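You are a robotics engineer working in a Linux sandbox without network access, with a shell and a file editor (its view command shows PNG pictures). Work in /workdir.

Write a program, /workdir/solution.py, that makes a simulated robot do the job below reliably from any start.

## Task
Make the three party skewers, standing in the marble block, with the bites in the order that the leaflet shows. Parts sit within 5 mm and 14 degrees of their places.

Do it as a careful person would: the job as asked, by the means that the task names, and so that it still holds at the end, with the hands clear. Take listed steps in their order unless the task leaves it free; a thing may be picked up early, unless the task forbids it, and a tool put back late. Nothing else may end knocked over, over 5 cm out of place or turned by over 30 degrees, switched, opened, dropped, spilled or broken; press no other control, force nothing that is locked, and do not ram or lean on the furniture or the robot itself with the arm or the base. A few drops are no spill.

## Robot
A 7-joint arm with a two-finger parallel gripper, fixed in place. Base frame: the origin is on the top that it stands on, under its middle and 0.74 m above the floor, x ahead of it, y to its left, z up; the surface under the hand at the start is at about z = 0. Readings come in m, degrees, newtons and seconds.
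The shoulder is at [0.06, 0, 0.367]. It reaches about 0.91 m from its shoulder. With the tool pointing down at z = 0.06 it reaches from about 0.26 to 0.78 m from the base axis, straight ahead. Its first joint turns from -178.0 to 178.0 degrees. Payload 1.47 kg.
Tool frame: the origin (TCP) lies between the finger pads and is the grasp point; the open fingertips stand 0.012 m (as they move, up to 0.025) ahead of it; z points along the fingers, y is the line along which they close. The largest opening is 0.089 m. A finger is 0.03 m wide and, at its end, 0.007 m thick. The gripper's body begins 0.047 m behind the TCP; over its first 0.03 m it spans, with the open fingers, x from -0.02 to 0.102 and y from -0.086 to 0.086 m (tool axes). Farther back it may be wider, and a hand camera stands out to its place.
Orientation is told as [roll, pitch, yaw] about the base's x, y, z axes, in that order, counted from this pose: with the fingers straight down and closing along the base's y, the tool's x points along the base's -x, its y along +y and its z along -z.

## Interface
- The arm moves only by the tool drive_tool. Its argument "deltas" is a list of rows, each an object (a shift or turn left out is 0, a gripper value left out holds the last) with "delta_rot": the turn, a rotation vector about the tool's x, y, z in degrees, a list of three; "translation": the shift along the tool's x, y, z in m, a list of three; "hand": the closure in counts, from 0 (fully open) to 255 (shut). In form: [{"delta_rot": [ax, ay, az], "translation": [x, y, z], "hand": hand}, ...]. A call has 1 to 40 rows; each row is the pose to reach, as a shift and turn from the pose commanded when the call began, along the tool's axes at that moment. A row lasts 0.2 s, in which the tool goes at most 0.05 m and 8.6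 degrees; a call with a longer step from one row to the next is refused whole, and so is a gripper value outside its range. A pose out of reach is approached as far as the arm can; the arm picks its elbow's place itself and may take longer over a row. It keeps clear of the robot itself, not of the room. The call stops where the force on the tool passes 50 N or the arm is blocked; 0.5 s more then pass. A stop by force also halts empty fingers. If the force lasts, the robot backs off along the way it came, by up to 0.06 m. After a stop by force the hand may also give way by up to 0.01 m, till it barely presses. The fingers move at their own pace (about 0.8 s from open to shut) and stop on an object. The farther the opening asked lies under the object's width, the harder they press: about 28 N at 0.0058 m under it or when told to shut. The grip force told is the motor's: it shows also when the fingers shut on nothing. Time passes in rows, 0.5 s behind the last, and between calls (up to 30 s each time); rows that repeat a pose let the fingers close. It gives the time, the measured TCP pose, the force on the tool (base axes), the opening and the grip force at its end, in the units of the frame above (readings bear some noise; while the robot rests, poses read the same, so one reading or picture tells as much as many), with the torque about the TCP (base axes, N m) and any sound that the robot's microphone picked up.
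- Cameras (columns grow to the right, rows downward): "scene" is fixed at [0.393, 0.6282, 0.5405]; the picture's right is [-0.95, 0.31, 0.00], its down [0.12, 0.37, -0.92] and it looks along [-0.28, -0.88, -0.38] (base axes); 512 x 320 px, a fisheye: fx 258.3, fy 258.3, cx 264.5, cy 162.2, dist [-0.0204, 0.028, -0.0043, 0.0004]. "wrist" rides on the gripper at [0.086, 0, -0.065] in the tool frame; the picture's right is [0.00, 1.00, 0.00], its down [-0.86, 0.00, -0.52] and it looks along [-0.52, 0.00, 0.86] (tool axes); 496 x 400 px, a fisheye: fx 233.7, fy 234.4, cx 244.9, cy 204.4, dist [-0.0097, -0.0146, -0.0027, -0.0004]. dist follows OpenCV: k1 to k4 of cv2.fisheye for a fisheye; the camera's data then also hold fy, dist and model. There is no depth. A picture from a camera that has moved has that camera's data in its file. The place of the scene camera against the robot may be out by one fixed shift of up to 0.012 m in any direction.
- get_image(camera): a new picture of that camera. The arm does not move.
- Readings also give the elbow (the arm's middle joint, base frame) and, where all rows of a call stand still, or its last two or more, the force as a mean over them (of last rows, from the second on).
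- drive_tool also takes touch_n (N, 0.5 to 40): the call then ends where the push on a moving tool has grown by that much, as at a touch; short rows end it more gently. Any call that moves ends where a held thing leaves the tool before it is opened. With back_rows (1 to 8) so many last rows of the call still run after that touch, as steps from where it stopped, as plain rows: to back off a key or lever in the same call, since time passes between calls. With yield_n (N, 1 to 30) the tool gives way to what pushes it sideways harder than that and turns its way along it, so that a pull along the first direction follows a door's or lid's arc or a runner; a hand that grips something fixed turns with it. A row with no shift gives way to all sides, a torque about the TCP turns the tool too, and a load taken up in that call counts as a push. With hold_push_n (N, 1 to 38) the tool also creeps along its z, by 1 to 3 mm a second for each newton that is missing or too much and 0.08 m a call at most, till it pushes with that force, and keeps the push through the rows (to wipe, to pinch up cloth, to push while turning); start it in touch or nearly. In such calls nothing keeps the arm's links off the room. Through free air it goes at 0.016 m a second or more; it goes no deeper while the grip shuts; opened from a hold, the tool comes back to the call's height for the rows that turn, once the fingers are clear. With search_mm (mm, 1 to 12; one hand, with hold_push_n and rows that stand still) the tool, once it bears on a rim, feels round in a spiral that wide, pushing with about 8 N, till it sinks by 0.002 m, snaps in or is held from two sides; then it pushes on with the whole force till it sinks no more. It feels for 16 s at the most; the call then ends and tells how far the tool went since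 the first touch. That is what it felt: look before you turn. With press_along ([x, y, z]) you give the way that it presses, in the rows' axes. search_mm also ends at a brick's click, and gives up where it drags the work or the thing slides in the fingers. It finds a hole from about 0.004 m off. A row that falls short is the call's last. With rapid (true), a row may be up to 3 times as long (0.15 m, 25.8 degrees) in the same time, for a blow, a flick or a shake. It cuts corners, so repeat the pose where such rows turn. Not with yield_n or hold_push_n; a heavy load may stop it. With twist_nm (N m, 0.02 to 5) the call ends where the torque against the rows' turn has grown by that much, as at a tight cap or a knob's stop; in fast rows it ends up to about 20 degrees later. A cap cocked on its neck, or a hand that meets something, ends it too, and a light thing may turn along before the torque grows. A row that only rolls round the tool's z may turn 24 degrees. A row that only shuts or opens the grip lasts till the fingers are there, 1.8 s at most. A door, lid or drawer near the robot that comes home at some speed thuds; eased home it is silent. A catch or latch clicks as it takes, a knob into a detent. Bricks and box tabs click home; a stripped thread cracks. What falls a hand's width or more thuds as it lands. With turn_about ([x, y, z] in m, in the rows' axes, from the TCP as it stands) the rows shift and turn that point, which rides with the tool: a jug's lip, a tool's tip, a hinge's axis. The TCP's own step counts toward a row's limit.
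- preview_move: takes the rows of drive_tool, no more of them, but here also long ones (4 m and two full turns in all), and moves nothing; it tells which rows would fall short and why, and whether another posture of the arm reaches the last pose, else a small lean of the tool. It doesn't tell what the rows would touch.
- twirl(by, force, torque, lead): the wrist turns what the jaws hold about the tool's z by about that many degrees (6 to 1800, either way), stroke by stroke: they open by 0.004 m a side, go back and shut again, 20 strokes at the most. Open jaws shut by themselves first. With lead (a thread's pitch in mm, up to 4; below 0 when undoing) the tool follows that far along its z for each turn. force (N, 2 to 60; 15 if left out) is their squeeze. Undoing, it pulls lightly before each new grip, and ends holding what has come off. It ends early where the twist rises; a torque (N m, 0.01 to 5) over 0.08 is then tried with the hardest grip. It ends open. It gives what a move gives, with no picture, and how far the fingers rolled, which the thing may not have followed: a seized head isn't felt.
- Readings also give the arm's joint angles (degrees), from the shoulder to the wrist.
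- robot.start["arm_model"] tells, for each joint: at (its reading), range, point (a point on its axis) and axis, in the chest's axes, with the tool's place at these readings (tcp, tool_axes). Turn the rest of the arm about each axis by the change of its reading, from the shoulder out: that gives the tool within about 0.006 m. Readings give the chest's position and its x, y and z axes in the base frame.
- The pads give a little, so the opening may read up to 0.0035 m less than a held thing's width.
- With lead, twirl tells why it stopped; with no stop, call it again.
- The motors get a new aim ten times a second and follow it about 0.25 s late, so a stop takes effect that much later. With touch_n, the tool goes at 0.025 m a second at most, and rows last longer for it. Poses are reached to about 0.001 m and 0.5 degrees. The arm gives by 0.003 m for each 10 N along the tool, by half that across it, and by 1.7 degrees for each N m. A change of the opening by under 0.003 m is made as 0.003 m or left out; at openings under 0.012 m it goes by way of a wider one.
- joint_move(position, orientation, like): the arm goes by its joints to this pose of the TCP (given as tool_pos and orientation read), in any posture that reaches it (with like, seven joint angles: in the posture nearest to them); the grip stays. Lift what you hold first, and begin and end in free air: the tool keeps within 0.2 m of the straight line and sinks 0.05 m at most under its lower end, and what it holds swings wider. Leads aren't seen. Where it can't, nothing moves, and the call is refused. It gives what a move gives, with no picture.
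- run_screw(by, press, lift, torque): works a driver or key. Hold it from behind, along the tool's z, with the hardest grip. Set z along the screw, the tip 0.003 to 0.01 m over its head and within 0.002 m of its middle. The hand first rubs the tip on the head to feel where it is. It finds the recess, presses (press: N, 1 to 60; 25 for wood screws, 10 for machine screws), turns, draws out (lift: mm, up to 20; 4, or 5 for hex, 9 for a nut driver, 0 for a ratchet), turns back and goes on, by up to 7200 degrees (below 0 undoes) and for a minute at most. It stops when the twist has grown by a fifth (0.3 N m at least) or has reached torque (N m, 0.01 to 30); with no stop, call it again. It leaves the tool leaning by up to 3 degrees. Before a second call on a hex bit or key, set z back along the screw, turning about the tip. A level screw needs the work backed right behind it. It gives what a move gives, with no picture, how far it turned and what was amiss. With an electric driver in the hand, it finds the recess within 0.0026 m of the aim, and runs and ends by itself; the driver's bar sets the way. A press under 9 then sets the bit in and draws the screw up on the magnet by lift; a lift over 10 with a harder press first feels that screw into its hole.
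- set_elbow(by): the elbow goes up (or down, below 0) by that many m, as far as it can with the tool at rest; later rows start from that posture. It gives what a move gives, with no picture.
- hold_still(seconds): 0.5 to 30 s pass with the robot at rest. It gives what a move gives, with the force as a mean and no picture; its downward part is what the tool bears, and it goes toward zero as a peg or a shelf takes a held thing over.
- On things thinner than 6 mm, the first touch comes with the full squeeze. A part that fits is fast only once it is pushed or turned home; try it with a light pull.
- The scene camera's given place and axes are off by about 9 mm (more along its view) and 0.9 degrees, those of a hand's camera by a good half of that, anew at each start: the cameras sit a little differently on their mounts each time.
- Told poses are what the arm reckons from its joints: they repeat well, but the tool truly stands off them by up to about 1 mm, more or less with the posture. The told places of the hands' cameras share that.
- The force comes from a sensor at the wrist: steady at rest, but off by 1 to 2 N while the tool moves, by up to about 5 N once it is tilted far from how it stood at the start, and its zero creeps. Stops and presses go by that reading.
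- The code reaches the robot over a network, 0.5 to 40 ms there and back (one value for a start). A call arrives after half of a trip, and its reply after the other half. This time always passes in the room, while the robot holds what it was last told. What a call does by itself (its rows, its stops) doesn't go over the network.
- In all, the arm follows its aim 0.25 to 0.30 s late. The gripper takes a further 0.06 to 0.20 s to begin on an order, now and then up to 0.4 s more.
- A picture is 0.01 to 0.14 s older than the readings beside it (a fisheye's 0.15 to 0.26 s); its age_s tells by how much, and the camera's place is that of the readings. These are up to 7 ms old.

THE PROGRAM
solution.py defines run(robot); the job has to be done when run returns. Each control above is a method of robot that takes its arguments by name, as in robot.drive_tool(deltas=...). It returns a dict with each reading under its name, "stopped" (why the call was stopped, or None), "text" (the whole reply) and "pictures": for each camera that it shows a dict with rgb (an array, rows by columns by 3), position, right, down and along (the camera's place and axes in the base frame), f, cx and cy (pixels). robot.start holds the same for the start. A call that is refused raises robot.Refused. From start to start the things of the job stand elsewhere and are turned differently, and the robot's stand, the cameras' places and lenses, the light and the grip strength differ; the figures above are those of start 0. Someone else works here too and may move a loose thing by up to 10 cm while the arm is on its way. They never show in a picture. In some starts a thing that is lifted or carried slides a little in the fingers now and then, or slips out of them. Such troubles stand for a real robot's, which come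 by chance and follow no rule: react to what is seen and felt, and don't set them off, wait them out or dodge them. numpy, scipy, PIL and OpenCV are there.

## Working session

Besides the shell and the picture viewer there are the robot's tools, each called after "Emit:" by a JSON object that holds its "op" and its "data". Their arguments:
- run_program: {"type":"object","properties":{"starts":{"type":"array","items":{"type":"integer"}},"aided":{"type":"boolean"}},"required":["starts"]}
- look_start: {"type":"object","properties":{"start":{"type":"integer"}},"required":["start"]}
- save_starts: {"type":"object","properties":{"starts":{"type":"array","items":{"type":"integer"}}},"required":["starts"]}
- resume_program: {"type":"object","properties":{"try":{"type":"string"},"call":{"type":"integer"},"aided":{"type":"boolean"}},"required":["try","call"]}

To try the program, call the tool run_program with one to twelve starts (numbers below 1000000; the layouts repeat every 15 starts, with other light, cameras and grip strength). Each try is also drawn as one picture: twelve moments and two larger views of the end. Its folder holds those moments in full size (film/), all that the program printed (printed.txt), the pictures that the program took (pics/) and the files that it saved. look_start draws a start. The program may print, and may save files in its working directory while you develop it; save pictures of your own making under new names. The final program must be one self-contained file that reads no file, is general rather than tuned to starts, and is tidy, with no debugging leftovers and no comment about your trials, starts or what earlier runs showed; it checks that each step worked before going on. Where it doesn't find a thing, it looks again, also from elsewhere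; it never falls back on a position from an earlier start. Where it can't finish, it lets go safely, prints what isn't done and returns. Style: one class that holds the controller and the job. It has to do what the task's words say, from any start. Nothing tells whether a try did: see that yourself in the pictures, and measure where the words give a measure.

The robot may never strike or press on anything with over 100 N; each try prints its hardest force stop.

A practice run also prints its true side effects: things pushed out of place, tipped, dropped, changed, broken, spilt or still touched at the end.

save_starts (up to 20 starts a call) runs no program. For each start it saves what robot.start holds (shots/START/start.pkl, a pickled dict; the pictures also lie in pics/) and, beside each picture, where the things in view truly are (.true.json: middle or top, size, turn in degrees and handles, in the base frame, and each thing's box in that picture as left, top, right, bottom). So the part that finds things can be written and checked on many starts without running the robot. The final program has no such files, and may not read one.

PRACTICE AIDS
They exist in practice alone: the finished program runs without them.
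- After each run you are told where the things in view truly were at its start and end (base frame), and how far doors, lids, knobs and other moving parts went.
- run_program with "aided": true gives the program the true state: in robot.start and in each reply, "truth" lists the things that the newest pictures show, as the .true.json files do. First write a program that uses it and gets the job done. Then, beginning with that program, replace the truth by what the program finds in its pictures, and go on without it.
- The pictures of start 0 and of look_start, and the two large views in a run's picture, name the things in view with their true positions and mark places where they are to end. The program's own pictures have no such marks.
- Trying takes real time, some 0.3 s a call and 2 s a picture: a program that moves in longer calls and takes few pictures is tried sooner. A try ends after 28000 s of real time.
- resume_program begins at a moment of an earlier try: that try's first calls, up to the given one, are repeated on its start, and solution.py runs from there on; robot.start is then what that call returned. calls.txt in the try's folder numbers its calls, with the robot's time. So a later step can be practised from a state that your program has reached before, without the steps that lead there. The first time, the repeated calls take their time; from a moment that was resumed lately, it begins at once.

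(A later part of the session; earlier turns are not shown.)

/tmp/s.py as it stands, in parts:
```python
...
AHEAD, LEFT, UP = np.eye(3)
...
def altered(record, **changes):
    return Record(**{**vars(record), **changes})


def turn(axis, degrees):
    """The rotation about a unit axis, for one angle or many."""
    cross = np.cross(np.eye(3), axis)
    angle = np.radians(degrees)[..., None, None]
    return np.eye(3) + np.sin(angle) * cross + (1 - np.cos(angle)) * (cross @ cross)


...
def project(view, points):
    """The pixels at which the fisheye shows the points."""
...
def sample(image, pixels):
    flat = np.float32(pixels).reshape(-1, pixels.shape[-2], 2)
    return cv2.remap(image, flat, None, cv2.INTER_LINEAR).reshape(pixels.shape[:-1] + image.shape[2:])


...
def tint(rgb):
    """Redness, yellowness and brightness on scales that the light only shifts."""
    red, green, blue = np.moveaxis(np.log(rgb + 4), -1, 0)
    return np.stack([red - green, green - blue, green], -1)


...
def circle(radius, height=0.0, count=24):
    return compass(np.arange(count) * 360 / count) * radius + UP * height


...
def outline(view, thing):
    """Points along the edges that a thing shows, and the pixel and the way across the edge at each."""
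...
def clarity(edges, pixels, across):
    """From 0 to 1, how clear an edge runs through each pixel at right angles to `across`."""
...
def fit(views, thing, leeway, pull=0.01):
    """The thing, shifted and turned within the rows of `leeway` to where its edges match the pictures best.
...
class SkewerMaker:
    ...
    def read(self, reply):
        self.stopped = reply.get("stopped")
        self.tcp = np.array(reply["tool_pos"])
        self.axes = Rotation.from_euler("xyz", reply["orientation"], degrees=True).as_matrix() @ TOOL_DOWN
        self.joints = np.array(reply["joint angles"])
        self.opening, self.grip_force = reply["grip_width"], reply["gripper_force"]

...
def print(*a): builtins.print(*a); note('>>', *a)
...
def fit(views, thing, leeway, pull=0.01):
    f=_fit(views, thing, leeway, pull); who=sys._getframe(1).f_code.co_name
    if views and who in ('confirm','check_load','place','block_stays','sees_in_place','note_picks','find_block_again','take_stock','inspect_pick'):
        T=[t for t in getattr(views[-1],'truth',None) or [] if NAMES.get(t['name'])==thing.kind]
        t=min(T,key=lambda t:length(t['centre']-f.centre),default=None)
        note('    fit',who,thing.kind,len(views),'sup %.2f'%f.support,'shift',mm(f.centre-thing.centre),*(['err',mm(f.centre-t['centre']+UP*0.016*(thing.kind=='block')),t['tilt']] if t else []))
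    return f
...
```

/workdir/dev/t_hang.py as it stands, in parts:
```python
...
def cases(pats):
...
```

```bash
cd /workdir/dev; cat t_h3.py; cat t_hang.py | head -80; cat tail_k.py; cat mk.sh
```

```text
import sys
exec(open('t_hang.py').read().split('SG=1')[0])
A=np.arange(-12,12.1,0.5); rows=[]
V={'sum0':lambda S,C:S[:,0]*(1-(A/40)**2),'sum1':lambda S,C:S[:,1]*(1-(A/40)**2),'both':lambda S,C:S[:,:2].sum(1)*(1-(A/40)**2)}
for w in(0.15,0.5): V[f'col{w}']=lambda S,C,w=w:S[:,:2].sum(1)/S[:,2].max()/2*(1-(A/40)**2)+w*(C[:,0]-C[:,1])
R_={n:([],[]) for n in V}
for d,k,tag,v,tcp,axes,h,t in cases(['069','070','062','064','053','04']):
    pivot=axes[:,1]; side=np.cross(pivot,UP); c=np.array(t['centre']); pad=tcp+0.015*axes[:,2]
    c0=tcp+axes@h.grip
    if h.tilt is None or (d=='069_start600' and h.tilt>80) or (d=='070_start608' and h.tilt>25): continue
    p0=altered(h,centre=c0+UP*(c[2]-c0[2]),frame=axes@h.in_hand)
    P=[altered(p0,centre=pad+R@(p0.centre-pad),frame=R@p0.frame) for R in turn(pivot,A)]
    S=[];C=[]
    for p in P:
        pts,px,ac=outline(v,p); S.append([clarity(e,px,ac).sum() if len(px)>2 else 0 for e in v.edges]+[len(px)])
        foot=p.centre+circle(0.003,-0.067)@p.frame.T; guard=p.centre+circle(0.007,-0.03)@p.frame.T
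        C.append([tint(sample(v.rgb,project(v,q)))[:,0].mean() for q in(foot,guard)])
    S,C=np.array(S),np.array(C)
    for n,f in V.items():
        p=P[np.argmax(f(S,C))]
        p=fit([v],p,[0.02*np.r_[np.cross(pivot,p.centre-pad),pivot],0.001*np.r_[pivot,0,0,0]],pull=0.02)
        lean=np.degrees(np.cross(p.frame[:,2],UP)@pivot); e=abs(lean)-t['tilt']; x=1000*side@(p.centre-c)
        R_[n][0].append((e,x))
        if abs(e)>2 or abs(x)>3: R_[n][1].append((d,k,round(h.tilt),round(float(lean),1),t['tilt'],round(float(x),1)))
for n,(E,bad) in R_.items(): print(n,len(E),'rms',np.sqrt((np.array(E)**2).mean(0)).round(2).tolist(),'bad',len(bad),bad[:8])
import sys,glob,pickle,time
exec(open('p0.py').read()+'\n'+open('p1.py').read())
np.set_printoptions(precision=1,suppress=True,linewidth=200)
def cases(pats):
    for pat in pats:
        for d in sorted(glob.glob(f'../runs/{pat}*')):
            try: log=pickle.load(open(d+'/log.pkl','rb'))
            except Exception: continue
            for k,e in enumerate(log):
                h=e['held']
                if not(h and h.kind=='pick' and e['tag'] in('hover','straighten') and e['truth'] and hasattr(h,'in_hand')): continue
                L=e['last']; tcp=np.array(L['tool_pos']); axes=Rotation.from_euler('xyz',L['orientation'],degrees=True).as_matrix()@TOOL_DOWN
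                T=[t for t in e['truth'] if t['name']=='party pick']; t=min(T,key=lambda t:length((t['centre']-tcp)*FLAT),default=None)
                if t is None or length(t['centre']-tcp)>0.1: continue
                pic=dict(e['pic']); pic['rgb']=cv2.imdecode(pic['rgb'],1)
                s=hand_spheres(L['grip_width']); s=s[s[:,0]<0.04]
                v=make_view(pic,e['mount'],np.c_[tcp+s[:,:3]@axes.T,s[:,3]])
                yield d[8:],k,e['tag'],v,tcp,axes,h,t
def hang(view,tcp,axes,h,slids,reach,pull=0.02):
    pivot=axes[:,1]; G=[]
    for slid in slids:
        p=altered(h,centre=tcp+axes@h.grip+UP*slid,frame=axes@h.in_hand)
        for sw,part in ((0.2,1),(0.03,0.2)):
            arm=p.centre-tcp-0.015*axes[:,2]
            lee=[sw*np.r_[np.cross(pivot,arm),pivot],np.r_[0.001*pivot,0,0,0],np.r_[part*reach*p.frame[:,2],0,0,0],np.r_[part*SIDE*np.cross(pivot,p.frame[:,2]),0,0,0]]
            p=fit([view],p,lee,pull)
        G.append(p)
    return max(G,key=lambda p:p.support)
SG=1; SIDE=float(sys.argv[2]); PULL=float(sys.argv[3]); E=[]
for d,k,tag,v,tcp,axes,h,t in cases(sys.argv[1].split(',')):
    if h.tilt>80 or tag=="hover": continue
    side=np.cross(axes[:,1],UP); c=np.array(t['centre'])
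    if tag=='hover': p=hang(v,tcp,axes,h,(-0.009,),0.018,PULL)
    else: p=hang(v,tcp,axes,h,(c[2]-(tcp+axes@h.grip)[2],),0.001,PULL)
    lean=np.degrees(np.cross(p.frame[:,2],UP)@axes[:,1]); err=1000*np.array([side,axes[:,1],UP])@(p.centre-c)
    E.append((tag=="hover",abs(lean)-t["tilt"],*err,err[0]+1.22*(abs(lean)-t["tilt"])*np.sign(lean)*SG))
    if len(sys.argv)>4 or abs(E[-1][1])>1.6 or abs(err).max()>3: print(d,k,tag,'tilt',round(h.tilt),'sup %.2f lean %.1f true %d'%(p.support,lean,t['tilt']),'err',err,'true slid %.1f'%(1000*(c-tcp-axes@h.grip)[2]))
E=np.array(E)
for f in (1,0):
    if (E[:,0]==f).any(): print('hover' if f else 'touch',(E[:,0]==f).sum(),'rms',np.sqrt((E[E[:,0]==f,1:]**2).mean(0)),'mean',E[E[:,0]==f,1:].mean(0))


import pickle, time, builtins, sys, traceback
OUT=open('out.txt','w')
def note(*a): builtins.print(*a, file=OUT, flush=True)
def print(*a): builtins.print(*a); note('>>', *a)
np.set_printoptions(precision=4, suppress=True, linewidth=200)
NAMES={'cheddar cube':'cheddar','salami chunk':'salami','cucumber chunk':'cucumber','pierced tomato':'tomato','mozzarella pearl':'mozzarella','queen olive':'olive','party pick':'pick','marble block':'block'}
mm=lambda v: np.round(np.array(v)*1000,1)
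_fit=fit
def fit(views, thing, leeway, pull=0.01):
    f=_fit(views, thing, leeway, pull); who=sys._getframe(1).f_code.co_name
    if views and who in ('confirm','check_load','place','block_stays','sees_in_place','note_picks','find_block_again','take_stock','inspect_pick'):
        T=[t for t in getattr(views[-1],'truth',None) or [] if NAMES.get(t['name'])==thing.kind]
        t=min(T,key=lambda t:length(t['centre']-f.centre),default=None)
        note('    fit',who,thing.kind,len(views),'sup %.2f'%f.support,'shift',mm(f.centre-thing.centre),*(['err',mm(f.centre-t['centre']+UP*0.016*(thing.kind=='block')),t['tilt']] if t else []))
    return f
_solve=solve_mount
def solve_mount(*a):
    r=_solve(*a); note('  mount',mm(r[0][:3]),np.degrees(r[0][3:]).round(2),r[2].round(2)); return r
class Spy:
    def __init__(self, robot): self._r=robot; self.truth=None; self.calls=0
    def __getattr__(self, name):
        f=getattr(self._r,name)
        if name in('start','Refused'): return f
        def call(**k):
            try: r=f(**k)
            except self._r.Refused as e:
                note('   !! REFUSED',name,e,k if name=='joint_move' else ''); raise
            self.calls+=1
            if name=='get_image': self.truth=r.get('truth'); self.pic=r['pictures']['wrist']
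            elif 'tool_pos' in r:
                self.last={a:b for a,b in r.items() if a not in('pictures','truth')}
                heard=[l for l in r['text'].split('\n') if 'heard' in l]
                if heard or r.get('stopped'): note('   !!',self.calls,r['clock'],(r.get('stopped') or '')[:52],r['orientation'],r['wrist_torque'],heard,r['tool_pos'],r['ft_force'],r['grip_width'],r['gripper_force'])
            return r
        return call
class Logged(SkewerMaker):
    def look(self):
        v=SkewerMaker.look(self); v.truth=self.robot.truth; f=sys._getframe(1)
        while f.f_code.co_name in('look_at','look_round','look_at_block') or f.f_code.co_name.startswith('<'): f=f.f_back
        pic=dict(self.robot.pic); pic['rgb']=cv2.imencode('.png',pic['rgb'])[1]
        cp=lambda r: r and Record(**vars(r))
        self.log.append(dict(tag=f.f_code.co_name,pic=pic,truth=v.truth,last=self.robot.last,mount=self.mount,white=self.white,veins=self.veins if f.f_code.co_name=='read_leaflet' else None,block=cp(self.block),held=cp(self.held),leaflet=cp(self.leaflet),holder=cp(self.holder),trays=self.trays,loose=[cp(t) for t in self.loose],skewers=[list(s) for s in self.skewers],call=self.robot.calls))
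        note('  look',len(self.log)-1,f.f_code.co_name,'call',self.robot.calls,'t',self.robot.last['clock'],'J',self.joints.round())
        return v
    def plan_grasp(self, thing, *a):
        p=SkewerMaker.plan_grasp(self, thing, *a); note('  plan',thing.kind,thing.centre,p and (p.tilt,'lean %.0f'%np.degrees(np.arcsin(p.axes[2,0])),mm(p.grip),round(float(p.cost),1))); return p
    def err(self,b,truth):
        T=[t for t in truth or [] if NAMES.get(t['name'])==b.kind]; t=min(T,key=lambda t:length(t['centre']-b.centre),default=None)
        return (b.kind,b.centre,'like %.2f sup %.2f lean %.0f'%(b.likeness,b.support,np.degrees(np.arccos(min(1,b.frame[2,2])))),'err',t and mm(b.centre-t['centre']),t and t['tilt'])
    def note_bites(self, view, *a):
        n=len(self.loose); d=SkewerMaker.note_bites(self, view, *a)
        for b in self.loose[n:]: note('    new',*self.err(b,view.truth))
        for b in d[:3]: note('    doubt',*self.err(b,view.truth))
        return d
    def stray_pick(self, views, *a):
        p=SkewerMaker.stray_pick(self, views, *a); note('    stray',len(views),*self.err(p,views[-1].truth)); return p
    def inspect(self, thing):
        v=SkewerMaker.inspect(self, thing); note('   inspected',v and len(v),*self.err(thing,self.robot.truth),*(['shade %.2f'%bore_shade(v,thing,thing.frame[None,:,2])[0]] if v and thing.kind!='pick' else [])); return v
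    def set_opening(self,w):
        SkewerMaker.set_opening(self,w)
        if sys._getframe(1).f_code.co_name=='take' and self.grip_force>0.5 or w in SQUEEZES.values(): note('   grip',w,self.opening,self.grip_force)
    def set_down(self):
        note('  SET DOWN'); SkewerMaker.set_down(self)
    def advance(self, kind, slot):
        note('STEP',kind,slot,self.attempt); return SkewerMaker.advance(self, kind, slot)
def run(robot):
    m=Logged(Spy(robot)); m.log=[]
    try: m.work()
    except Exception: note(traceback.format_exc()); raise
    finally: pickle.dump(m.log, open('log.pkl','wb')); note('END',m.robot.last['clock'],'cpu',time.process_time())
_pl=Logged.place
def place(self,slot):
    note('  hole',self.hole(slot),'block',self.block.centre,round(self.block_heading(),2),'grip',mm(self.held.grip)); return _pl(self,slot)
Logged.place=place

_fw=Logged.feel_way_in
def feel_way_in(self,*a):
    n=self.robot.calls; r=None
    try: r=_fw(self,*a); return r
    finally: note('   feel',self.held and self.held.kind,'depth',r and mm(r),'calls',self.robot.calls-n)
Logged.feel_way_in=feel_way_in
_st=Logged.straighten
def straighten(self,slid):
    was,tcp,axes=self.held.tilt,self.tcp,self.axes; _st(self,slid)
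    T=[t for t in self.robot.truth or [] if t['name']=='party pick']; t=min(T,key=lambda t:length((t['centre']-tcp)*FLAT),default=None)
    note('  SWING slid',mm(slid),'lean %.1f tilt %.1f'%(self.held.tilt-was,self.held.tilt),'grip',mm(self.held.grip),'true',t and (t['tilt'],mm(axes.T@(t['centre']-tcp))))
Logged.straighten=straighten

_so=Logged.set_opening
def set_opening(self,w):
    if w==0 and sys._getframe(1).f_code.co_name=='take':
        self.skew=self.rnd.choice([-1,1])*self.rnd.uniform(0.8,self.rnd.choice([3,8])); self.slide=self.rnd.choice([0.004,0.009,0.024])*self.rnd.random()*(self.aim[2]>0.1); self.before=self.tcp,self.axes
        pad=self.aim+0.015*self.aim_axes[:,2]; axes=self.aim_axes@turn(LEFT,self.skew)
        self.drive(pad-0.015*axes[:,2]+UP*self.slide,axes); note('  SKEW %.1f slide %.1f'%(self.skew,self.slide*1000))
    _so(self,w)
Logged.set_opening=set_opening
_tk=Logged.take
def take(self,kind,slot):
    self.before=None; _tk(self,kind,slot)
    if self.before: self.held.grip=self.before[1].T@(self.held.centre-self.before[0])*[1,0,1]
Logged.take=take
def work(self):
    self.rnd=np.random.default_rng(int(abs(self.robot.start['pictures']['wrist']['rgb'].astype(int).sum())))
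    self.persist(4,self.survey)
    for slot in range(3): self.persist(5,self.advance,'pick',slot)
Logged.work=work
#!/bin/sh
cd /workdir/dev; cat p0.py > /tmp/s.py; echo >> /tmp/s.py; cat p1.py p2.py p3.py ${1:-tail.py} >> /tmp/s.py; python -m py_compile /tmp/s.py && cp /tmp/s.py /workdir/solution.py; wc -l /workdir/solution.py
```

```bash
cd /workdir/dev; cat p0.py; sed -n 1,330p p1.py
```

```text
"""Makes three party skewers in the marble block, with the bites in the order that the leaflet shows.

All seeing is done with the wrist camera, whose place on the hand is first measured against the block. Things are found
by their colour and measured by fitting their outlines to the edges in the pictures. The picks are stood in the block,
then the bites are threaded on layer by layer, and each is checked in a picture. What has been moved or has slipped out
of the fingers is searched for and taken up again.

Lengths are in metres and angles in degrees, in the base frame unless tool axes are named. A thing is a record with
its `kind`, its `centre` and its `frame`, a matrix whose columns are its own axes.
"""
from itertools import product
from types import SimpleNamespace as Record

import cv2
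import numpy as np
from scipy.optimize import least_squares
from scipy.sparse.csgraph import dijkstra
from scipy.spatial.transform import Rotation

AHEAD, LEFT, UP = np.eye(3)
FLAT = np.array([1.0, 1.0, 0.0])
ALL_SIDES = np.arange(0, 360, 30)

# The hand, in tool axes, the heights that it works at, and how far one leg of its way may stray from a straight line.
TOOL_DOWN = np.diag([-1.0, 1.0, -1.0])
FULL_OPENING, FINGERTIP, FINGER_HALF_WIDTH, PALM = 0.0887, 0.025, 0.015, -0.047
ROOM_UNDER_TIPS = 0.0025
CAMERA_IN_TOOL = np.array([0.086, 0.0, -0.065])
CAMERA_SIGHT = np.array([-0.516, 0.0, 0.857])
SURVEY_HEIGHT, HIGHEST = 0.33, 0.35
GREATEST_BOW = np.array([0.14, 0.14, 0.04])

# The kit. A size is a width and a height.
TRAY_HALF = np.array([0.11, 0.14, 0.0])
TRAY_FLOOR, TRAY_RIM = 0.004, 0.011
HOLDER_HALF = np.array([0.085, 0.015, 0.0])
HOLDER_TOP, HOLDER_PITCH = 0.018, 0.06
BLOCK_HALF = np.array([0.105, 0.0375, 0.016])
BLOCK_TOP, VEIN_STEP = 0.032, 0.001
HOLE_PITCH, HOLE_RADIUS, HOLE_FLOOR = 0.0702, 0.0064, 0.008
PICK_LENGTH, GUARD_TOP, HANDLE_WIDTH = 0.14, 0.04, 0.012
PICK_TIP = HOLE_FLOOR + PICK_LENGTH
PICK_RISES = np.array([-6, 0, 6, 12, 19, 27, 35, 43, 51, 59, 66, 73, 80, 87])
SIZES = {"cheddar": (0.023, 0.020), "salami": (0.030, 0.016), "cucumber": (0.033, 0.016),
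         "tomato": (0.028, 0.023), "mozzarella": (0.028, 0.022), "olive": (0.021, 0.021),
         "pick": (0.004, PICK_LENGTH)}
BORES = {"cheddar": 0.0065, "salami": 0.0075, "cucumber": 0.0075, "tomato": 0.008, "mozzarella": 0.008, "olive": 0.008}
ROUND = ("tomato", "mozzarella", "olive")

# Colours: a tray's redness and yellowness against the table, and each bite's hue, depth of colour and paleness.
TRAY_TINT = np.array([-0.23, -0.31])
COLOURS = {"cheddar": (20, 1.65, 0.1), "salami": (3, 0.72, 0.15), "cucumber": (93, 1.0, 0.66),
           "tomato": (2, 1.35, 0.1), "mozzarella": (41, 0.5, 1.35), "olive": (68, 0.28, 0.15)}
CUCUMBER_RIND = (100, 0.08, 0.04)

# The leaflet, its drawing of the finished block, and the inks of the bites there as parts of the paper's white.
LEAFLET_HALF = np.array([0.21, 0.15, 0.0])
LEAFLET_SLOPE = 60.5
DRAWN_SCALE, DRAWN_SLANT = 0.4, 0.1
PRINTED = {"cheddar": (0.63, 0.36, 0.18), "salami": (0.38, 0.18, 0.17), "cucumber": (0.22, 0.26, 0.18),
           "tomato": (0.6, 0.19, 0.17), "mozzarella": (0.74, 0.72, 0.67), "olive": (0.37, 0.35, 0.19)}
ORDERS = list(product(PRINTED, repeat=4))

# The opening to ask for, so that a thing is held and not dented.
SQUEEZES = {"cheddar": 0.0205, "salami": 0.0267, "cucumber": 0.0292, "tomato": 0.0229, "mozzarella": 0.0227,
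            "olive": 0.0169, "pick": 0.0}

# Ways to hold a thing: how far off its middle (across the fingers, along its axis), how much wider the fingers open,
# how far they reach below it, and what the planner charges for it. The tilts of a thing in the hand have charges too,
# and so has the detour of setting it down to take it afresh.
GRASP_LEANS = (30, 0, 38, 10, 20, -10, -20, -30, -38, 50, -50, 60)
BITE_HOLDS = [Record(across=across, along=0, play=play, dip=dip, cost=cost) for across, play, dip, cost in (
    (None, 0.014, 0.02, 0), (0, 0.009, 0.02, 9), (0.007, 0.008, 0.02, 12), (-0.007, 0.008, 0.02, 12),
    (0.011, 0.006, 0.02, 20), (-0.011, 0.006, 0.02, 20), (None, 0.006, 0.009, 20), (0, 0.006, 0.003, 22))]
PICK_HOLDS = [Record(across=0, along=along, play=play, dip=dip, cost=cost) for along, play, dip, cost in (
    (0.042, 0.02, 0.02, 0), (0.008, 0.02, 0.02, 5), (0.042, 0.011, 0.02, 12), (0.025, 0.011, 0.02, 12),
    (-0.005, 0.016, 0.02, 12), (0.042, 0.011, 0.006, 18), (0.02, 0.011, 0.006, 20), (-0.054, 0.012, 0.02, 0),
    (-0.048, 0.008, 0.003, 8))]
BITE_TILTS = {-60: 14, -38: 6, -30: 4, -20: 5, -10: 7, 0: 7, 10: 6, 20: 3, 30: 0, 38: 1, 50: 5, 60: 7, 78: 12}
PICK_TILTS = {-60: 14, -35: 6, -20: 3, -10: 1.5, 0: 0, 10: 0.5, 20: 1.5, 30: 2.5, 60: 7, 90: 14}
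DETOUR = 30

# The steps by which a hole or a tip is felt for, the depth that shows it found, and how often a thing is tried.
PROBES = [(0, 0), (0, 1), (0, -1), (1, 0), (-1, 0), (2, 0), (-2, 0), (1, 1), (-1, -1), (1, -1), (-1, 1)]
WELL_IN = 0.013
ATTEMPTS = 20


# Geometry

def altered(record, **changes):
    return Record(**{**vars(record), **changes})


def turn(axis, degrees):
    """The rotation about a unit axis, for one angle or many."""
    cross = np.cross(np.eye(3), axis)
    angle = np.radians(degrees)[..., None, None]
    return np.eye(3) + np.sin(angle) * cross + (1 - np.cos(angle)) * (cross @ cross)


def compass(heading):
    return turn(UP, heading) @ AHEAD


def heading_of(vector):
    return np.degrees(np.arctan2(vector[..., 1], vector[..., 0]))


def wrap(degrees, period=360.0):
    return (degrees + period / 2) % period - period / 2


def fan(heading, *spreads):
    """A heading, and those that lie the given angles to either side of it."""
    return heading + np.r_[0, np.outer(spreads, [-1, 1]).ravel()]


def length(vector):
    return np.linalg.norm(vector, axis=-1)


def attitude(heading, tilt):
    """Tool axes with the camera's side facing `heading` and raised by `tilt`."""
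    return turn(UP, np.add(heading, 180.0)) @ TOOL_DOWN @ turn(LEFT, tilt)


def leaning(axis):
    """The axes of a thing whose own z lies along `axis` and whose y is level."""
    return turn(UP, heading_of(axis)) @ turn(LEFT, np.degrees(np.arccos(np.clip(axis[..., 2], -1, 1))))


def upright(thing):
    return thing.frame[2, 2] > 0.985


def seating(thing, axes):
    """By how much a thing's axis leans along the fingers' faces, and how far it is twisted out of them, in degrees."""
    axis = axes.T @ thing.frame[:, 2]
    if thing.kind != "pick" and axis[2] > 0:
        axis = -axis
    twist = np.degrees(np.arcsin(min(abs(axis[1]), 1)))
    if thing.kind == "cheddar" and upright(thing):
        twist = abs(wrap(heading_of(axes[:, 1]) - heading_of(thing.frame[:, 1]), 90))
    return round(np.degrees(np.arctan2(axis[0], -axis[2]))), twist


def box(centre, half, axes=np.eye(3)):
    return np.asarray(centre, float), np.asarray(half, float), axes


def block_at(centre, frame):
    return Record(kind="block", centre=centre * FLAT, frame=frame)


def bounds(thing):
    width, height = SIZES[thing.kind]
    return box(thing.centre, np.maximum([width / 2, width / 2, height / 2], 0.006), thing.frame)


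def distance_from(boxes, points):
    """How far each point lies outside the nearest box; negative inside."""
    least = np.full(points.shape[:-1], np.inf)
    for centre, half, axes in boxes:
        beyond = np.abs((points - centre) @ axes) - half
        least = np.minimum(least, length(np.maximum(beyond, 0)) + np.minimum(beyond.max(-1), 0))
    return least


def floor_height(floors, points):
    """How high the top lies that a thing at each of these points would rest on."""
    tops = [floor[1][2] * (distance_from([floor], points * FLAT) <= 0) for floor in floors]
    return np.max([np.zeros(points.shape[:-1])] + tops, 0)


def hand_spheres(opening):
    """Spheres (x, y, z, radius) that cover the hand and wrist, in tool axes."""
    side = [(x, opening / 2 + 0.004, z, 0.0045) for x in (-0.011, 0, 0.011) for z in (0.021, 0.011)]
    side += [(x, opening / 2 + 0.008, z, 0.008) for x in (-0.008, 0.008) for z in (-0.001, -0.015)]
    side += [(x, opening / 2 + 0.022, z, 0.011) for x in (-0.005, 0.005) for z in (-0.025, -0.04)]
    side += [(x, y, -0.06, 0.013) for x in (-0.01, 0.01) for y in (0.008, 0.024, 0.04)]
    side += [(0, opening / 2 + 0.033, -0.06, 0.01), (0, 0.027, -0.085, 0.029), (0, 0.018, -0.115, 0.035),
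             (-0.046, 0.012, -0.092, 0.017), (-0.046, 0.012, -0.114, 0.017)]
    middle = [(0, 0, -0.085, 0.029), (0.05, 0, -0.118, 0.009), (0.067, 0, -0.104, 0.009), (0.089, 0, -0.081, 0.023)]
    middle += [(0, 0, z, 0.044) for z in (-0.15, -0.19, -0.23, -0.255)]
    return np.array(side + [(x, -y, z, r) for x, y, z, r in side] + middle)

# Pictures

def project(view, points):
    """The pixels at which the fisheye shows the points."""
    local = (points - view.eye) @ view.axes
    radius = length(local[..., :2]) + 1e-9
    angle = np.arctan2(radius, local[..., 2])
    bent = angle * np.polyval(view.lens, np.minimum(angle, 1.3) ** 2)
    return local[..., :2] * (bent / radius)[..., None] * view.focus + view.middle


def mounted(view, mount):
    """The view with its camera shifted and turned, in the camera's own axes."""
    spin = Rotation.from_rotvec(mount[3:]).as_matrix()
    return altered(view, eye=view.eye + view.axes @ mount[:3], axes=view.axes @ spin)


def make_view(picture, mount, hand):
    """A picture with its camera's place, put right by `mount`, and a mask of what the spheres of `hand` leave free."""
    told = Rotation.from_matrix(np.array([picture["right"], picture["down"], picture["along"]]).T)
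    view = Record(eye=np.array(picture["position"]), axes=told.as_matrix(), rgb=np.float32(picture["rgb"]),
                  focus=np.array([picture["f"], picture["fy"]]), middle=np.array([picture["cx"], picture["cy"]]),
                  lens=[*picture["dist"][::-1], 1])
    view = mounted(view, mount)
    height, width = view.rgb.shape[:2]
    view.free = np.zeros((height, width), np.float32)
    cv2.circle(view.free, (width // 2, height // 2), width // 2 - 10, 1, -1)
    view.free[height * 7 // 8:] = 0
    for pixel, sphere in zip(project(view, hand[:, :3]), hand):
        radius = 2 + view.focus[0] * sphere[3] / length(sphere[:3] - view.eye)
        cv2.circle(view.free, np.int32(pixel).tolist(), int(radius), 0, -1)
    view.edges = [edge_map(view.rgb, blur) for blur in (1.3, 0.5)]
    return view


def edge_map(rgb, blur):
    """Products of the picture's slopes, at twice its size, from which the contrast across any line follows."""
    grey = rgb.mean(2)
    vivid = cv2.resize(2 * rgb - grey[..., None], None, fx=2, fy=2, interpolation=cv2.INTER_CUBIC)
    vivid = cv2.GaussianBlur(vivid, (0, 0), 2 * blur)
    right, down = (cv2.Scharr(vivid, -1, dx, 1 - dx) * (0.5 + blur) / 16 for dx in (1, 0))
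    light = cv2.resize(cv2.GaussianBlur(grey, (0, 0), 4), None, fx=2, fy=2) + 30
    return np.dstack([(right ** 2).sum(2), (down ** 2).sum(2), (right * down).sum(2)]) / light[..., None] ** 2


def sample(image, pixels):
    flat = np.float32(pixels).reshape(-1, pixels.shape[-2], 2)
    return cv2.remap(image, flat, None, cv2.INTER_LINEAR).reshape(pixels.shape[:-1] + image.shape[2:])


def mean_over(image, region):
    """For each pixel, the image's mean over a region round it."""
    return cv2.filter2D(image, -1, np.float32(region / region.sum()), borderType=cv2.BORDER_CONSTANT)


def tint(rgb):
    """Redness, yellowness and brightness on scales that the light only shifts."""
    red, green, blue = np.moveaxis(np.log(rgb + 4), -1, 0)
    return np.stack([red - green, green - blue, green], -1)


def patch(centre, axes, half, step):
    """A grid of points on the plane of the first two axes."""
    across, along = (np.arange(-round(h / step), round(h / step) + 1) * step for h in half)
    return centre + across[None, :, None] * axes[:, 0] + along[:, None, None] * axes[:, 1]


# Outlines

def circle(radius, height=0.0, count=24):
    return compass(np.arange(count) * 360 / count) * radius + UP * height


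def shape(kind, standing=False):
    """The convex parts of a thing as points, and its sharp rims with the way each faces, in its own axes."""
    corners = np.array([[1, 1, 0], [-1, 1, 0], [-1, -1, 0], [1, -1, 0]])
    if kind == "block":
        top = corners * BLOCK_HALF + UP * BLOCK_TOP
        holes = [(circle(HOLE_RADIUS, BLOCK_TOP) + AHEAD * HOLE_PITCH * slot, UP) for slot in (-1, 0, 1)]
        return [np.vstack([top, top * FLAT])], [(top, UP)] + holes
    if kind == "hole":
        return [], [(circle(HOLE_RADIUS, BLOCK_TOP), UP)]
    if kind == "tray":
        return [corners * TRAY_HALF + UP * TRAY_RIM], []
    if kind == "holder":
        top = corners * HOLDER_HALF + UP * HOLDER_TOP
        return [np.vstack([top, top * FLAT + UP * TRAY_FLOOR])], [(top, UP)]
    if kind == "leaflet":
        return [(corners + LEFT) * LEAFLET_HALF @ turn(AHEAD, LEAFLET_SLOPE).T], []
    if kind == "pick":
        foot, guard = (HOLDER_TOP - TRAY_FLOOR) * standing - PICK_LENGTH / 2, GUARD_TOP - PICK_LENGTH / 2
        parts = ([(0.002, guard), (0.002, 0.06)], [(0.009, guard - 0.0005), (0.009, guard)],
                 [(0.0057 if standing else 0.0037, foot), (0.0057, foot + 0.004), (0.0057, guard)])
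        return [np.vstack([circle(*ring) for ring in part]) for part in parts], []
    radius, half = np.array(SIZES[kind]) / 2
    if kind in ROUND:
        levels = np.sin(np.linspace(-1.1, 1.1, 9))
        rings = [circle(radius * np.sqrt(1 - level ** 2), half * level / levels[-1]) for level in levels]
    else:
        rings = [(corners * radius if kind == "cheddar" else circle(radius)) + UP * z for z in (-half, half)]
    bore = BORES[kind] / 2
    rims = [(circle(bore, half), UP), (circle(bore, -half), -UP)]
    return [np.vstack(rings)], rims + ([] if kind in ROUND else [(rings[0], -UP), (rings[1], UP)])


def outline(view, thing):
    """Points along the edges that a thing shows, and the pixel and the way across the edge at each."""
    parts, rims = shape(thing.kind, upright(thing) and thing.centre[2] < HOLDER_TOP + PICK_LENGTH / 2)
    loops = []
    for part in parts:
        points = thing.centre + part @ thing.frame.T
        local = (points - view.eye) @ view.axes
        hull = cv2.convexHull(np.float32(local[:, :2] / np.maximum(local[:, 2:], 0.01)), returnPoints=False)
        loops.append(points[hull[:, 0]])
    for rim, facing in rims:
        points = thing.centre + rim @ thing.frame.T
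        sight = view.eye - points.mean(0)
        if sight @ thing.frame @ facing > 0.15 * length(sight):
            loops.append(points)
    points, ahead = [], []
    for loop in loops:
        loop = np.vstack([loop, loop[:1]])
        run = np.r_[0, np.cumsum(length(np.diff(project(view, loop), axis=0)))]
        stations = np.linspace(0, run[-1], int(np.clip(run[-1] / 2, 12, 90)), endpoint=False)
        for found, shift in ((points, 0), (ahead, 0.2)):
            found.append(np.stack([np.interp(stations + shift, run, column) for column in loop.T], 1))
    points = np.vstack(points)
    pixels = project(view, points)
    across = (project(view, np.vstack(ahead)) - pixels) @ [[0, 1], [-1, 0]]
    shown = sample(view.free, pixels) > 0.5
    return points[shown], pixels[shown], (across / (length(across)[:, None] + 1e-9))[shown]


def clarity(edges, pixels, across):
    """From 0 to 1, how clear an edge runs through each pixel at right angles to `across`."""
    xx, yy, xy = np.moveaxis(sample(edges, 2 * pixels + 0.5), -1, 0)
    cos, sin = np.moveaxis(np.float32(across), -1, 0)
    power = np.abs(xx * cos ** 2 + yy * sin ** 2 + 2 * xy * cos * sin)
    contrast = np.maximum(np.sqrt(power) - 1.5 * np.sqrt(np.abs(xx + yy - power)) - 0.01, 0)
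    return contrast / (contrast + 0.06)


def fit(views, thing, leeway, pull=0.01):
    """The thing, shifted and turned within the rows of `leeway` to where its edges match the pictures best.

    Its `support` tells, from 0 to 1, how much of its outline the pictures show there.
    """
    random, leeway = np.random.default_rng(0), np.array(leeway)
    found = altered(thing, support=0.0)
    leaders = np.zeros((1, len(leeway)))
    for spread, count, sharp, kept in ((1, 2500, 0, 10), (0.2, 800, 0, 3), (0.1, 500, 1, 1), (0.03, 300, 1, 1)):
        tries = np.resize(leaders, (count, len(leeway))) + spread * random.uniform(-1, 1, (count, len(leeway)))
        marks = []
        for view in views:
            points, pixels, across = outline(view, found)
            if len(points) > 10:
                nudges = leeway[:, None, :3] + np.cross(leeway[:, None, 3:], points - found.centre)
                effect = 100 * (project(view, points + 0.01 * nudges) - pixels)
                marks.append(clarity(view.edges[sharp], pixels + np.tensordot(tries - leaders[0], effect, 1), across))
        if not marks:
            break
        support = np.hstack(marks).mean(1)
        ranks = np.argsort(pull * (tries ** 2).sum(1) - support)
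        leaders, found.support = tries[ranks[:kept]], support[ranks[0]]
        found.centre = thing.centre + leaders[0] @ leeway[:, :3]
        found.frame = Rotation.from_rotvec(leaders[0] @ leeway[:, 3:]).as_matrix() @ thing.frame
    return found


def fit_twice(views, thing, coarse, fine):
    return fit(views, fit(views, thing, coarse), fine)


def on_table(reach, swing=0.0, rise=0.0):
    """Leeway for a thing that may have been shifted over the table and turned on it."""
    rows = np.diag([reach, reach, rise, 0, 0, np.radians(swing)])
    return rows[rows.any(1)]


def any_way(thing, reach):
    """Leeway for a thing that may have been shifted and tilted in any direction."""
    tilts = thing.frame.T[:2] * reach / (0.07 if thing.kind == "pick" else 0.02)
    return np.block([[np.eye(3) * reach, np.zeros((3, 3))], [np.zeros((2, 3)), tilts]])


def leeway_of(thing, reach):
    return on_table(reach, 10 if thing.kind == "cheddar" else 0) if upright(thing) else any_way(thing, reach)


# Finding things

def find_block(view, around, reach):
    """The marble block: an oblong that is paler in colour than the table along both its sides.

    It is tried at several distances, as the camera may sit nearer or farther than told.
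    """
    step, guesses = 0.003, []
    grid = patch(around * FLAT + UP * BLOCK_TOP, np.eye(3), (reach + 0.11,) * 2, step)
    pixels = project(view, grid)
    free, colour = sample(view.free, pixels), tint(sample(view.rgb, pixels))
    warmth = colour[..., :2].sum(2)
    veins = np.minimum(np.abs(colour[..., 2] - cv2.blur(colour[..., 2], (5, 5))), 0.1)
    offsets = patch(np.zeros(3), np.eye(3), (0.13, 0.13), step)
    for heading in range(0, 180, 5):
        along, across, _ = np.moveaxis(offsets @ turn(UP, heading), -1, 0)
        means = []
        for image, region in ((warmth, (np.abs(along) < 0.1) & (np.abs(across) < 0.034)),
                              (warmth, (np.abs(along) < 0.09) & (np.abs(across - 0.06) < 0.018)),
                              (warmth, (np.abs(along) < 0.09) & (np.abs(across + 0.06) < 0.018)),
                              (veins, (np.abs(along) < 0.1) & (np.abs(across) < 0.034))):
            seen = mean_over(free, region)
            means.append(np.where(seen > 0.5, mean_over(free * image, region) / (seen + 1e-6), np.nan))
        score = np.nan_to_num(np.minimum(means[1], means[2]) - means[0] + 2 * means[3], nan=-1)
        guesses.append((score.max(), heading, grid.reshape(-1, 3)[score.argmax()] * FLAT))
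    _, heading, centre = max(guesses, key=lambda guess: guess[0])
    sight = centre + UP * BLOCK_TOP - view.eye
    blocks = [Record(kind="block", centre=centre + sight / length(sight) * shift, frame=turn(UP, heading))
              for shift in (-0.024, -0.012, 0, 0.012, 0.024)]
    blocks = [fit_twice([view], block, on_table(0.03, 5), on_table(0.008, 3, 0.012)) for block in blocks]
    return max(blocks, key=lambda block: block.support)


def veins_of(view, block, margin=0.0):
    """The fine pattern of light and dark on the block's top and a margin round it."""
    top = patch(block.centre * FLAT + UP * BLOCK_TOP, block.frame, BLOCK_HALF[:2] + margin, VEIN_STEP)
    pixels = project(view, top)
    light = tint(sample(view.rgb, pixels))[..., 2]
    detail = cv2.GaussianBlur(light, (0, 0), 1) - cv2.GaussianBlur(light, (0, 0), 4)
    return np.tanh(12 * detail) * sample(view.free, pixels)


def match_block(view, block, veins, reach, swing):
    """The block, shifted and turned to where the picture shows its known veins best."""
    guesses = []
    for frame in turn(UP, np.arange(-swing, swing + 1, 2)) @ block.frame:
        scores = cv2.matchTemplate(veins_of(view, altered(block, frame=frame), reach), veins, cv2.TM_CCORR_NORMED)
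        down, right = (np.unravel_index(scores.argmax(), scores.shape) - (np.array(scores.shape) - 1) / 2) * VEIN_STEP
        centre = block.centre + frame @ [right, down, 0]
        guesses.append(altered(block, centre=centre, frame=frame, likeness=scores.max()))
    return max(guesses, key=lambda guess: guess.likeness)


def solve_mount(views, sightings):
    """The camera's true place on the hand and the block's on the table, and how many pixels each sighting is off."""
    marks = patch(UP * BLOCK_TOP, np.eye(3), (0.09, 0.03), 0.03).reshape(-1, 3)[::2]
    seen = np.array([project(view, block.centre + marks @ block.frame.T) for view, block in zip(views, sightings)])

    def misses(guess):
        points = guess[6:9] * FLAT + marks @ turn(UP, guess[8]).T
        return np.array([project(mounted(view, guess[:6]), points) for view in views]) - seen

    middling = sightings[len(sightings) // 2]
    guess = np.r_[np.zeros(6), middling.centre[:2], heading_of(middling.frame[:, 0])]
    for scale in (8, 1):
        guess = least_squares(lambda x: np.r_[misses(x).ravel(), x[:3] / 0.02, x[3:6] / 0.04], guess,
                              loss="cauchy", f_scale=scale, x_scale="jac").x
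    return guess[:6], block_at(guess[6:9], turn(UP, guess[8])), length(misses(guess)).mean(1)


def read_recipe(view, leaflet):
    """How badly each order of four bites fits each skewer in the leaflet's drawing of the finished block."""
    step, face = 0.0005, leaflet.frame @ turn(AHEAD, LEAFLET_SLOPE)
    pixels = project(view, patch(leaflet.centre + face @ (LEAFLET_HALF * LEFT), face, LEAFLET_HALF[:2], step))
    free, ink = sample(view.free, pixels), sample(view.rgb, pixels)
    ink /= cv2.blur(cv2.morphologyEx(cv2.blur(ink, (9, 9)), cv2.MORPH_CLOSE, np.ones((101, 101))), (41, 41)) + 1
    right, up, _ = np.moveaxis(patch(np.zeros(3), np.eye(3), (0.05, 0.05), step), -1, 0)
    up = up + DRAWN_SLANT * right
    drawn = (np.abs(right) < 0.044) & (np.abs(up) < 0.011)
    around = (np.abs(right) < 0.05) & (np.abs(up) < 0.016) & ~drawn
    pitch = DRAWN_SCALE * HOLE_PITCH
    stacks = (np.abs(wrap(right, pitch)) < 0.004) & (np.abs(right) < 0.04) & (np.abs(up - 0.027) < 0.015)
    dark, vivid = np.clip(1 - ink.max(2), 0, 0.7), np.ptp(ink, axis=2)
    means = [mean_over(image * free, region)
             for image, region in ((dark, drawn), (dark, around), (vivid, stacks), (1, stacks | drawn))]
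    score = (means[0] - means[1] + means[2]) * (means[3] > 0.99)
    row, column = np.unravel_index(score.argmax(), score.shape)
    heights = DRAWN_SCALE * np.array([[SIZES[kind][1] for kind in order] for order in ORDERS]) + 0.0004
    levels = (heights.cumsum(1)[..., None] - heights[..., None] * [0.35, 0.5, 0.65]).reshape(len(ORDERS), -1)
    printed = np.repeat([[PRINTED[kind] for kind in order] for order in ORDERS], 3, 1)
    ink, costs = cv2.blur(ink, (11, 1)), []
    for offset in (-pitch, 0, pitch):
        rows = row + (0.0112 + levels - DRAWN_SLANT * offset) / step + np.arange(-2, 3)[:, None, None]
        seen = sample(ink, np.stack([np.full_like(rows, column + offset / step), rows], -1))
        costs.append(length(np.sqrt(seen) - np.sqrt(printed)).mean(2).min(0))
    return np.array(costs) if score.max() > 0.55 else None


def best_recipe(costs):
    """The three orders that fit best and use every kind of bite twice, and by how much they beat the next."""
    fits = []
    for picks in product(*costs.argsort(1)[:, :25]):
        orders = [ORDERS[k] for k in picks]
        if sorted(sum(orders, ())) == sorted(2 * list(PRINTED)):
            fits.append((costs[range(3), picks].sum(), orders))
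    fits = sorted(fits) + [(costs.min(1).sum() + 0.1, None)] * 2
    return fits[0][1], fits[1][0] - fits[0][0]


def find_trays(view, block):
    """The trays near the block, oblongs bluer than the table round it, and their colour, which serves as white."""
    step, trays = 0.006, []
    grid = patch(block.centre + UP * TRAY_RIM, np.eye(3), (0.55, 0.55), step)
    pixels = project(view, grid)
    free, colour = sample(view.free, pixels), tint(sample(view.rgb, pixels))
    beside = (np.abs((grid - block.centre) @ block.frame) < BLOCK_HALF + [0.03, 0.08, 1]).all(2)
    colour -= np.median(colour[beside & (free > 0.5)], 0)
    blue = free * (np.clip(2.2 - length(colour[..., :2] - TRAY_TINT) / 0.1, 0, 1) * (colour[..., 2] > -0.5) - 0.4)
    offsets, scores = patch(np.zeros(3), np.eye(3), (0.21, 0.21), step), []
    for heading in range(0, 180, 6):
        beyond = (np.abs(offsets @ turn(UP, heading)) - TRAY_HALF)[..., :2].max(2)
        inside, ring = beyond < 0, (beyond > 0) & (beyond < 0.025)
        scores.append(mean_over(blue, inside) - mean_over(blue, ring))
    scores = np.array(scores)
    for _ in range(2):
        heading, row, column = np.unravel_index(scores.argmax(), scores.shape)
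        tray = Record(kind="tray", centre=grid[row, column] - UP * TRAY_RIM, frame=turn(UP, 6 * heading))
        tray = fit_twice([view], tray, on_table(0.02, 5), on_table(0.006, 2, 0.008))
        inner = project(view, patch(tray.centre, tray.frame, TRAY_HALF[:2] * 0.9, 0.01))
        shown = sample(view.free, inner) > 0.5
        if scores.max() > 0.35 and tray.support > 0.45 and shown.mean() > 0.65:
            tray.centre, tray.colour = tray.centre * FLAT, np.median(tint(sample(view.rgb, inner))[shown], 0)
            trays.append(tray)
        scores[:, length(grid - grid[row, column]) < 0.25] = -1
    return trays


def colour_misfit(view, centre, white, dark):
    """For each kind of bite, how unlike it the spot round `centre` is in hue, depth of colour and paleness.

    The light is judged by the nearest ground that is not on the boxes `dark`.
```

```bash
cd /workdir/dev; cat > t_h4.py <<'E'
import sys
exec(open('t_hang.py').read().split('SG=1')[0])
A=np.arange(-12,12.1,0.5)
V={}
for w in(0.5,1,2):
  for pr in (40,25,18):
    V[f'col{w}_{pr}']=lambda S,C,w=w,pr=pr:S[:,:2].sum(1)/S[:,2].max()/2*(1-(A/pr)**2)+w*(C[:,0]-C[:,1])
R_={n:([],[]) for n in V}
for d,k,tag,v,tcp,axes,h,t in cases(['069','070','062','064','053','04']):
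    pivot=axes[:,1]; side=np.cross(pivot,UP); c=np.array(t['centre']); pad=tcp+0.015*axes[:,2]
    c0=tcp+axes@h.grip
    if h.tilt is None or (d=='069_start600' and h.tilt>80) or (d=='070_start608' and h.tilt>25): continue
    p0=altered(h,centre=c0+UP*(c[2]-c0[2]),frame=axes@h.in_hand)
    P=[altered(p0,centre=pad+R@(p0.centre-pad),frame=R@p0.frame) for R in turn(pivot,A)]
    S=[];C=[]
    for p in P:
        pts,px,ac=outline(v,p); S.append([clarity(e,px,ac).sum() if len(px)>2 else 0 for e in v.edges]+[len(px)])
        foot=p.centre+circle(0.003,-0.067)@p.frame.T; guard=p.centre+circle(0.007,-0.03)@p.frame.T
        C.append([tint(sample(v.rgb,project(v,q)))[:,0].mean() for q in(foot,guard)])
    S,C=np.array(S),np.array(C); memo={}
    for n,f in V.items():
        i=np.argmax(f(S,C))
        if i not in memo:
            p=P[i]; memo[i]=fit([v],p,[0.02*np.r_[np.cross(pivot,p.centre-pad),pivot],0.001*np.r_[pivot,0,0,0]],pull=0.02)
        p=memo[i]
        lean=np.degrees(np.cross(p.frame[:,2],UP)@pivot); e=abs(lean)-t['tilt']; x=1000*side@(p.centre-c)
        R_[n][0].append((e,x))
        if abs(e)>2 or abs(x)>3: R_[n][1].append((d,k,tag[0],round(h.tilt),round(float(lean),1),t['tilt'],round(float(x),1)))
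for n,(E,bad) in R_.items(): print(n,len(E),'rms',np.sqrt((np.array(E)**2).mean(0)).round(2).tolist(),'bad',len(bad),bad[:12])
E
time python t_h4.py
```

```text
col0.5_40 283 rms [1.31, 1.3] bad 8 [('069_start600', 29, 'h', 10, -6.1, 4, -0.9), ('069_start600', 80, 'h', 54, 12.6, 1, 10.5), ('070_start608', 29, 'h', 20, -4.8, 2, -2.8), ('070_start608', 57, 'h', -47, 8.4, 7, -4.0), ('070_start608', 58, 's', -47, 8.8, 7, -4.2), ('041_start6319', 80, 'h', 47, -11.5, 0, -9.6), ('042_start6319', 59, 'h', 54, -3.5, 0, -3.4), ('042_start6319', 74, 'h', 55, -11.9, 1, -8.1)]
col0.5_25 283 rms [1.31, 1.3] bad 8 [('069_start600', 29, 'h', 10, -6.1, 4, -0.9), ('069_start600', 80, 'h', 54, 12.6, 1, 10.5), ('070_start608', 29, 'h', 20, -4.8, 2, -2.8), ('070_start608', 57, 'h', -47, 8.4, 7, -4.0), ('070_start608', 58, 's', -47, 8.8, 7, -4.2), ('041_start6319', 80, 'h', 47, -11.5, 0, -9.6), ('042_start6319', 59, 'h', 54, -3.5, 0, -3.4), ('042_start6319', 74, 'h', 55, -11.9, 1, -8.1)]
col0.5_18 283 rms [1.15, 1.23] bad 7 [('069_start600', 29, 'h', 10, -6.1, 4, -0.9), ('069_start600', 80, 'h', 54, 12.6, 1, 10.5), ('070_start608', 57, 'h', -47, 8.1, 7, -4.3), ('070_start608', 58, 's', -47, 8.7, 7, -4.3), ('041_start6319', 80, 'h', 47, -11.5, 0, -9.6), ('042_start6319', 59, 'h', 54, -3.5, 0, -3.4), ('042_start6319', 74, 'h', 55, 4.5, 1, 4.2)]
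col1_40 283 rms [1.31, 1.3] bad 8 [('069_start600', 29, 'h', 10, -6.1, 4, -0.9), ('069_start600', 80, 'h', 54, 12.6, 1, 10.5), ('070_start608', 29, 'h', 20, -4.8, 2, -2.8), ('070_start608', 57, 'h', -47, 8.4, 7, -4.0), ('070_start608', 58, 's', -47, 8.8, 7, -4.2), ('041_start6319', 80, 'h', 47, -11.5, 0, -9.6), ('042_start6319', 59, 'h', 54, -3.5, 0, -3.4), ('042_start6319', 74, 'h', 55, -11.9, 1, -8.1)]
col1_25 283 rms [1.31, 1.3] bad 7 [('069_start600', 80, 'h', 54, 12.6, 1, 10.5), ('070_start608', 29, 'h', 20, -4.8, 2, -2.8), ('070_start608', 57, 'h', -47, 8.4, 7, -4.0), ('070_start608', 58, 's', -47, 8.8, 7, -4.2), ('041_start6319', 80, 'h', 47, -11.5, 0, -9.6), ('042_start6319', 59, 'h', 54, -3.5, 0, -3.4), ('042_start6319', 74, 'h', 55, -11.9, 1, -8.1)]
col1_18 283 rms [1.16, 1.22] bad 7 [('069_start600', 80, 'h', 54, 12.6, 1, 10.5), ('070_start604', 30, 's', 0, -5.4, 8, 1.4), ('070_start608', 57, 'h', -47, 8.4, 7, -4.0), ('070_start608', 58, 's', -47, 8.8, 7, -4.2), ('041_start6319', 80, 'h', 47, -11.5, 0, -9.6), ('042_start6319', 59, 'h', 54, -3.5, 0, -3.4), ('042_start6319', 74, 'h', 55, 4.5, 1, 4.2)]
col2_40 283 rms [1.31, 1.29] bad 7 [('069_start600', 80, 'h', 54, 12.6, 1, 10.5), ('070_start604', 30, 's', 0, -5.4, 8, 1.4), ('070_start608', 57, 'h', -47, 8.4, 7, -4.0), ('070_start608', 58, 's', -47, 9.1, 7, -4.0), ('041_start6319', 80, 'h', 47, -11.5, 0, -9.6), ('042_start6319', 59, 'h', 54, -3.5, 0, -3.4), ('042_start6319', 74, 'h', 55, -11.9, 1, -8.1)]
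col2_25 283 rms [1.31, 1.29] bad 7 [('069_start600', 80, 'h', 54, 12.6, 1, 10.5), ('070_start604', 30, 's', 0, -5.4, 8, 1.4), ('070_start608', 57, 'h', -47, 8.4, 7, -4.0), ('070_start608', 58, 's', -47, 9.1, 7, -4.0), ('041_start6319', 80, 'h', 47, -11.5, 0, -9.6), ('042_start6319', 59, 'h', 54, -3.5, 0, -3.4), ('042_start6319', 74, 'h', 55, -11.9, 1, -8.1)]
col2_18 283 rms [1.31, 1.29] bad 7 [('069_start600', 80, 'h', 54, 12.6, 1, 10.5), ('070_start604', 30, 's', 0, -5.4, 8, 1.4), ('070_start608', 57, 'h', -47, 8.4, 7, -4.0), ('070_start608', 58, 's', -47, 8.8, 7, -4.2), ('041_start6319', 80, 'h', 47, -11.5, 0, -9.6), ('042_start6319', 59, 'h', 54, -3.5, 0, -3.4), ('042_start6319', 74, 'h', 55, -11.9, 1, -8.1)]
real	0m57.211s
user	1m22.714s
sys	0m2.302s
```

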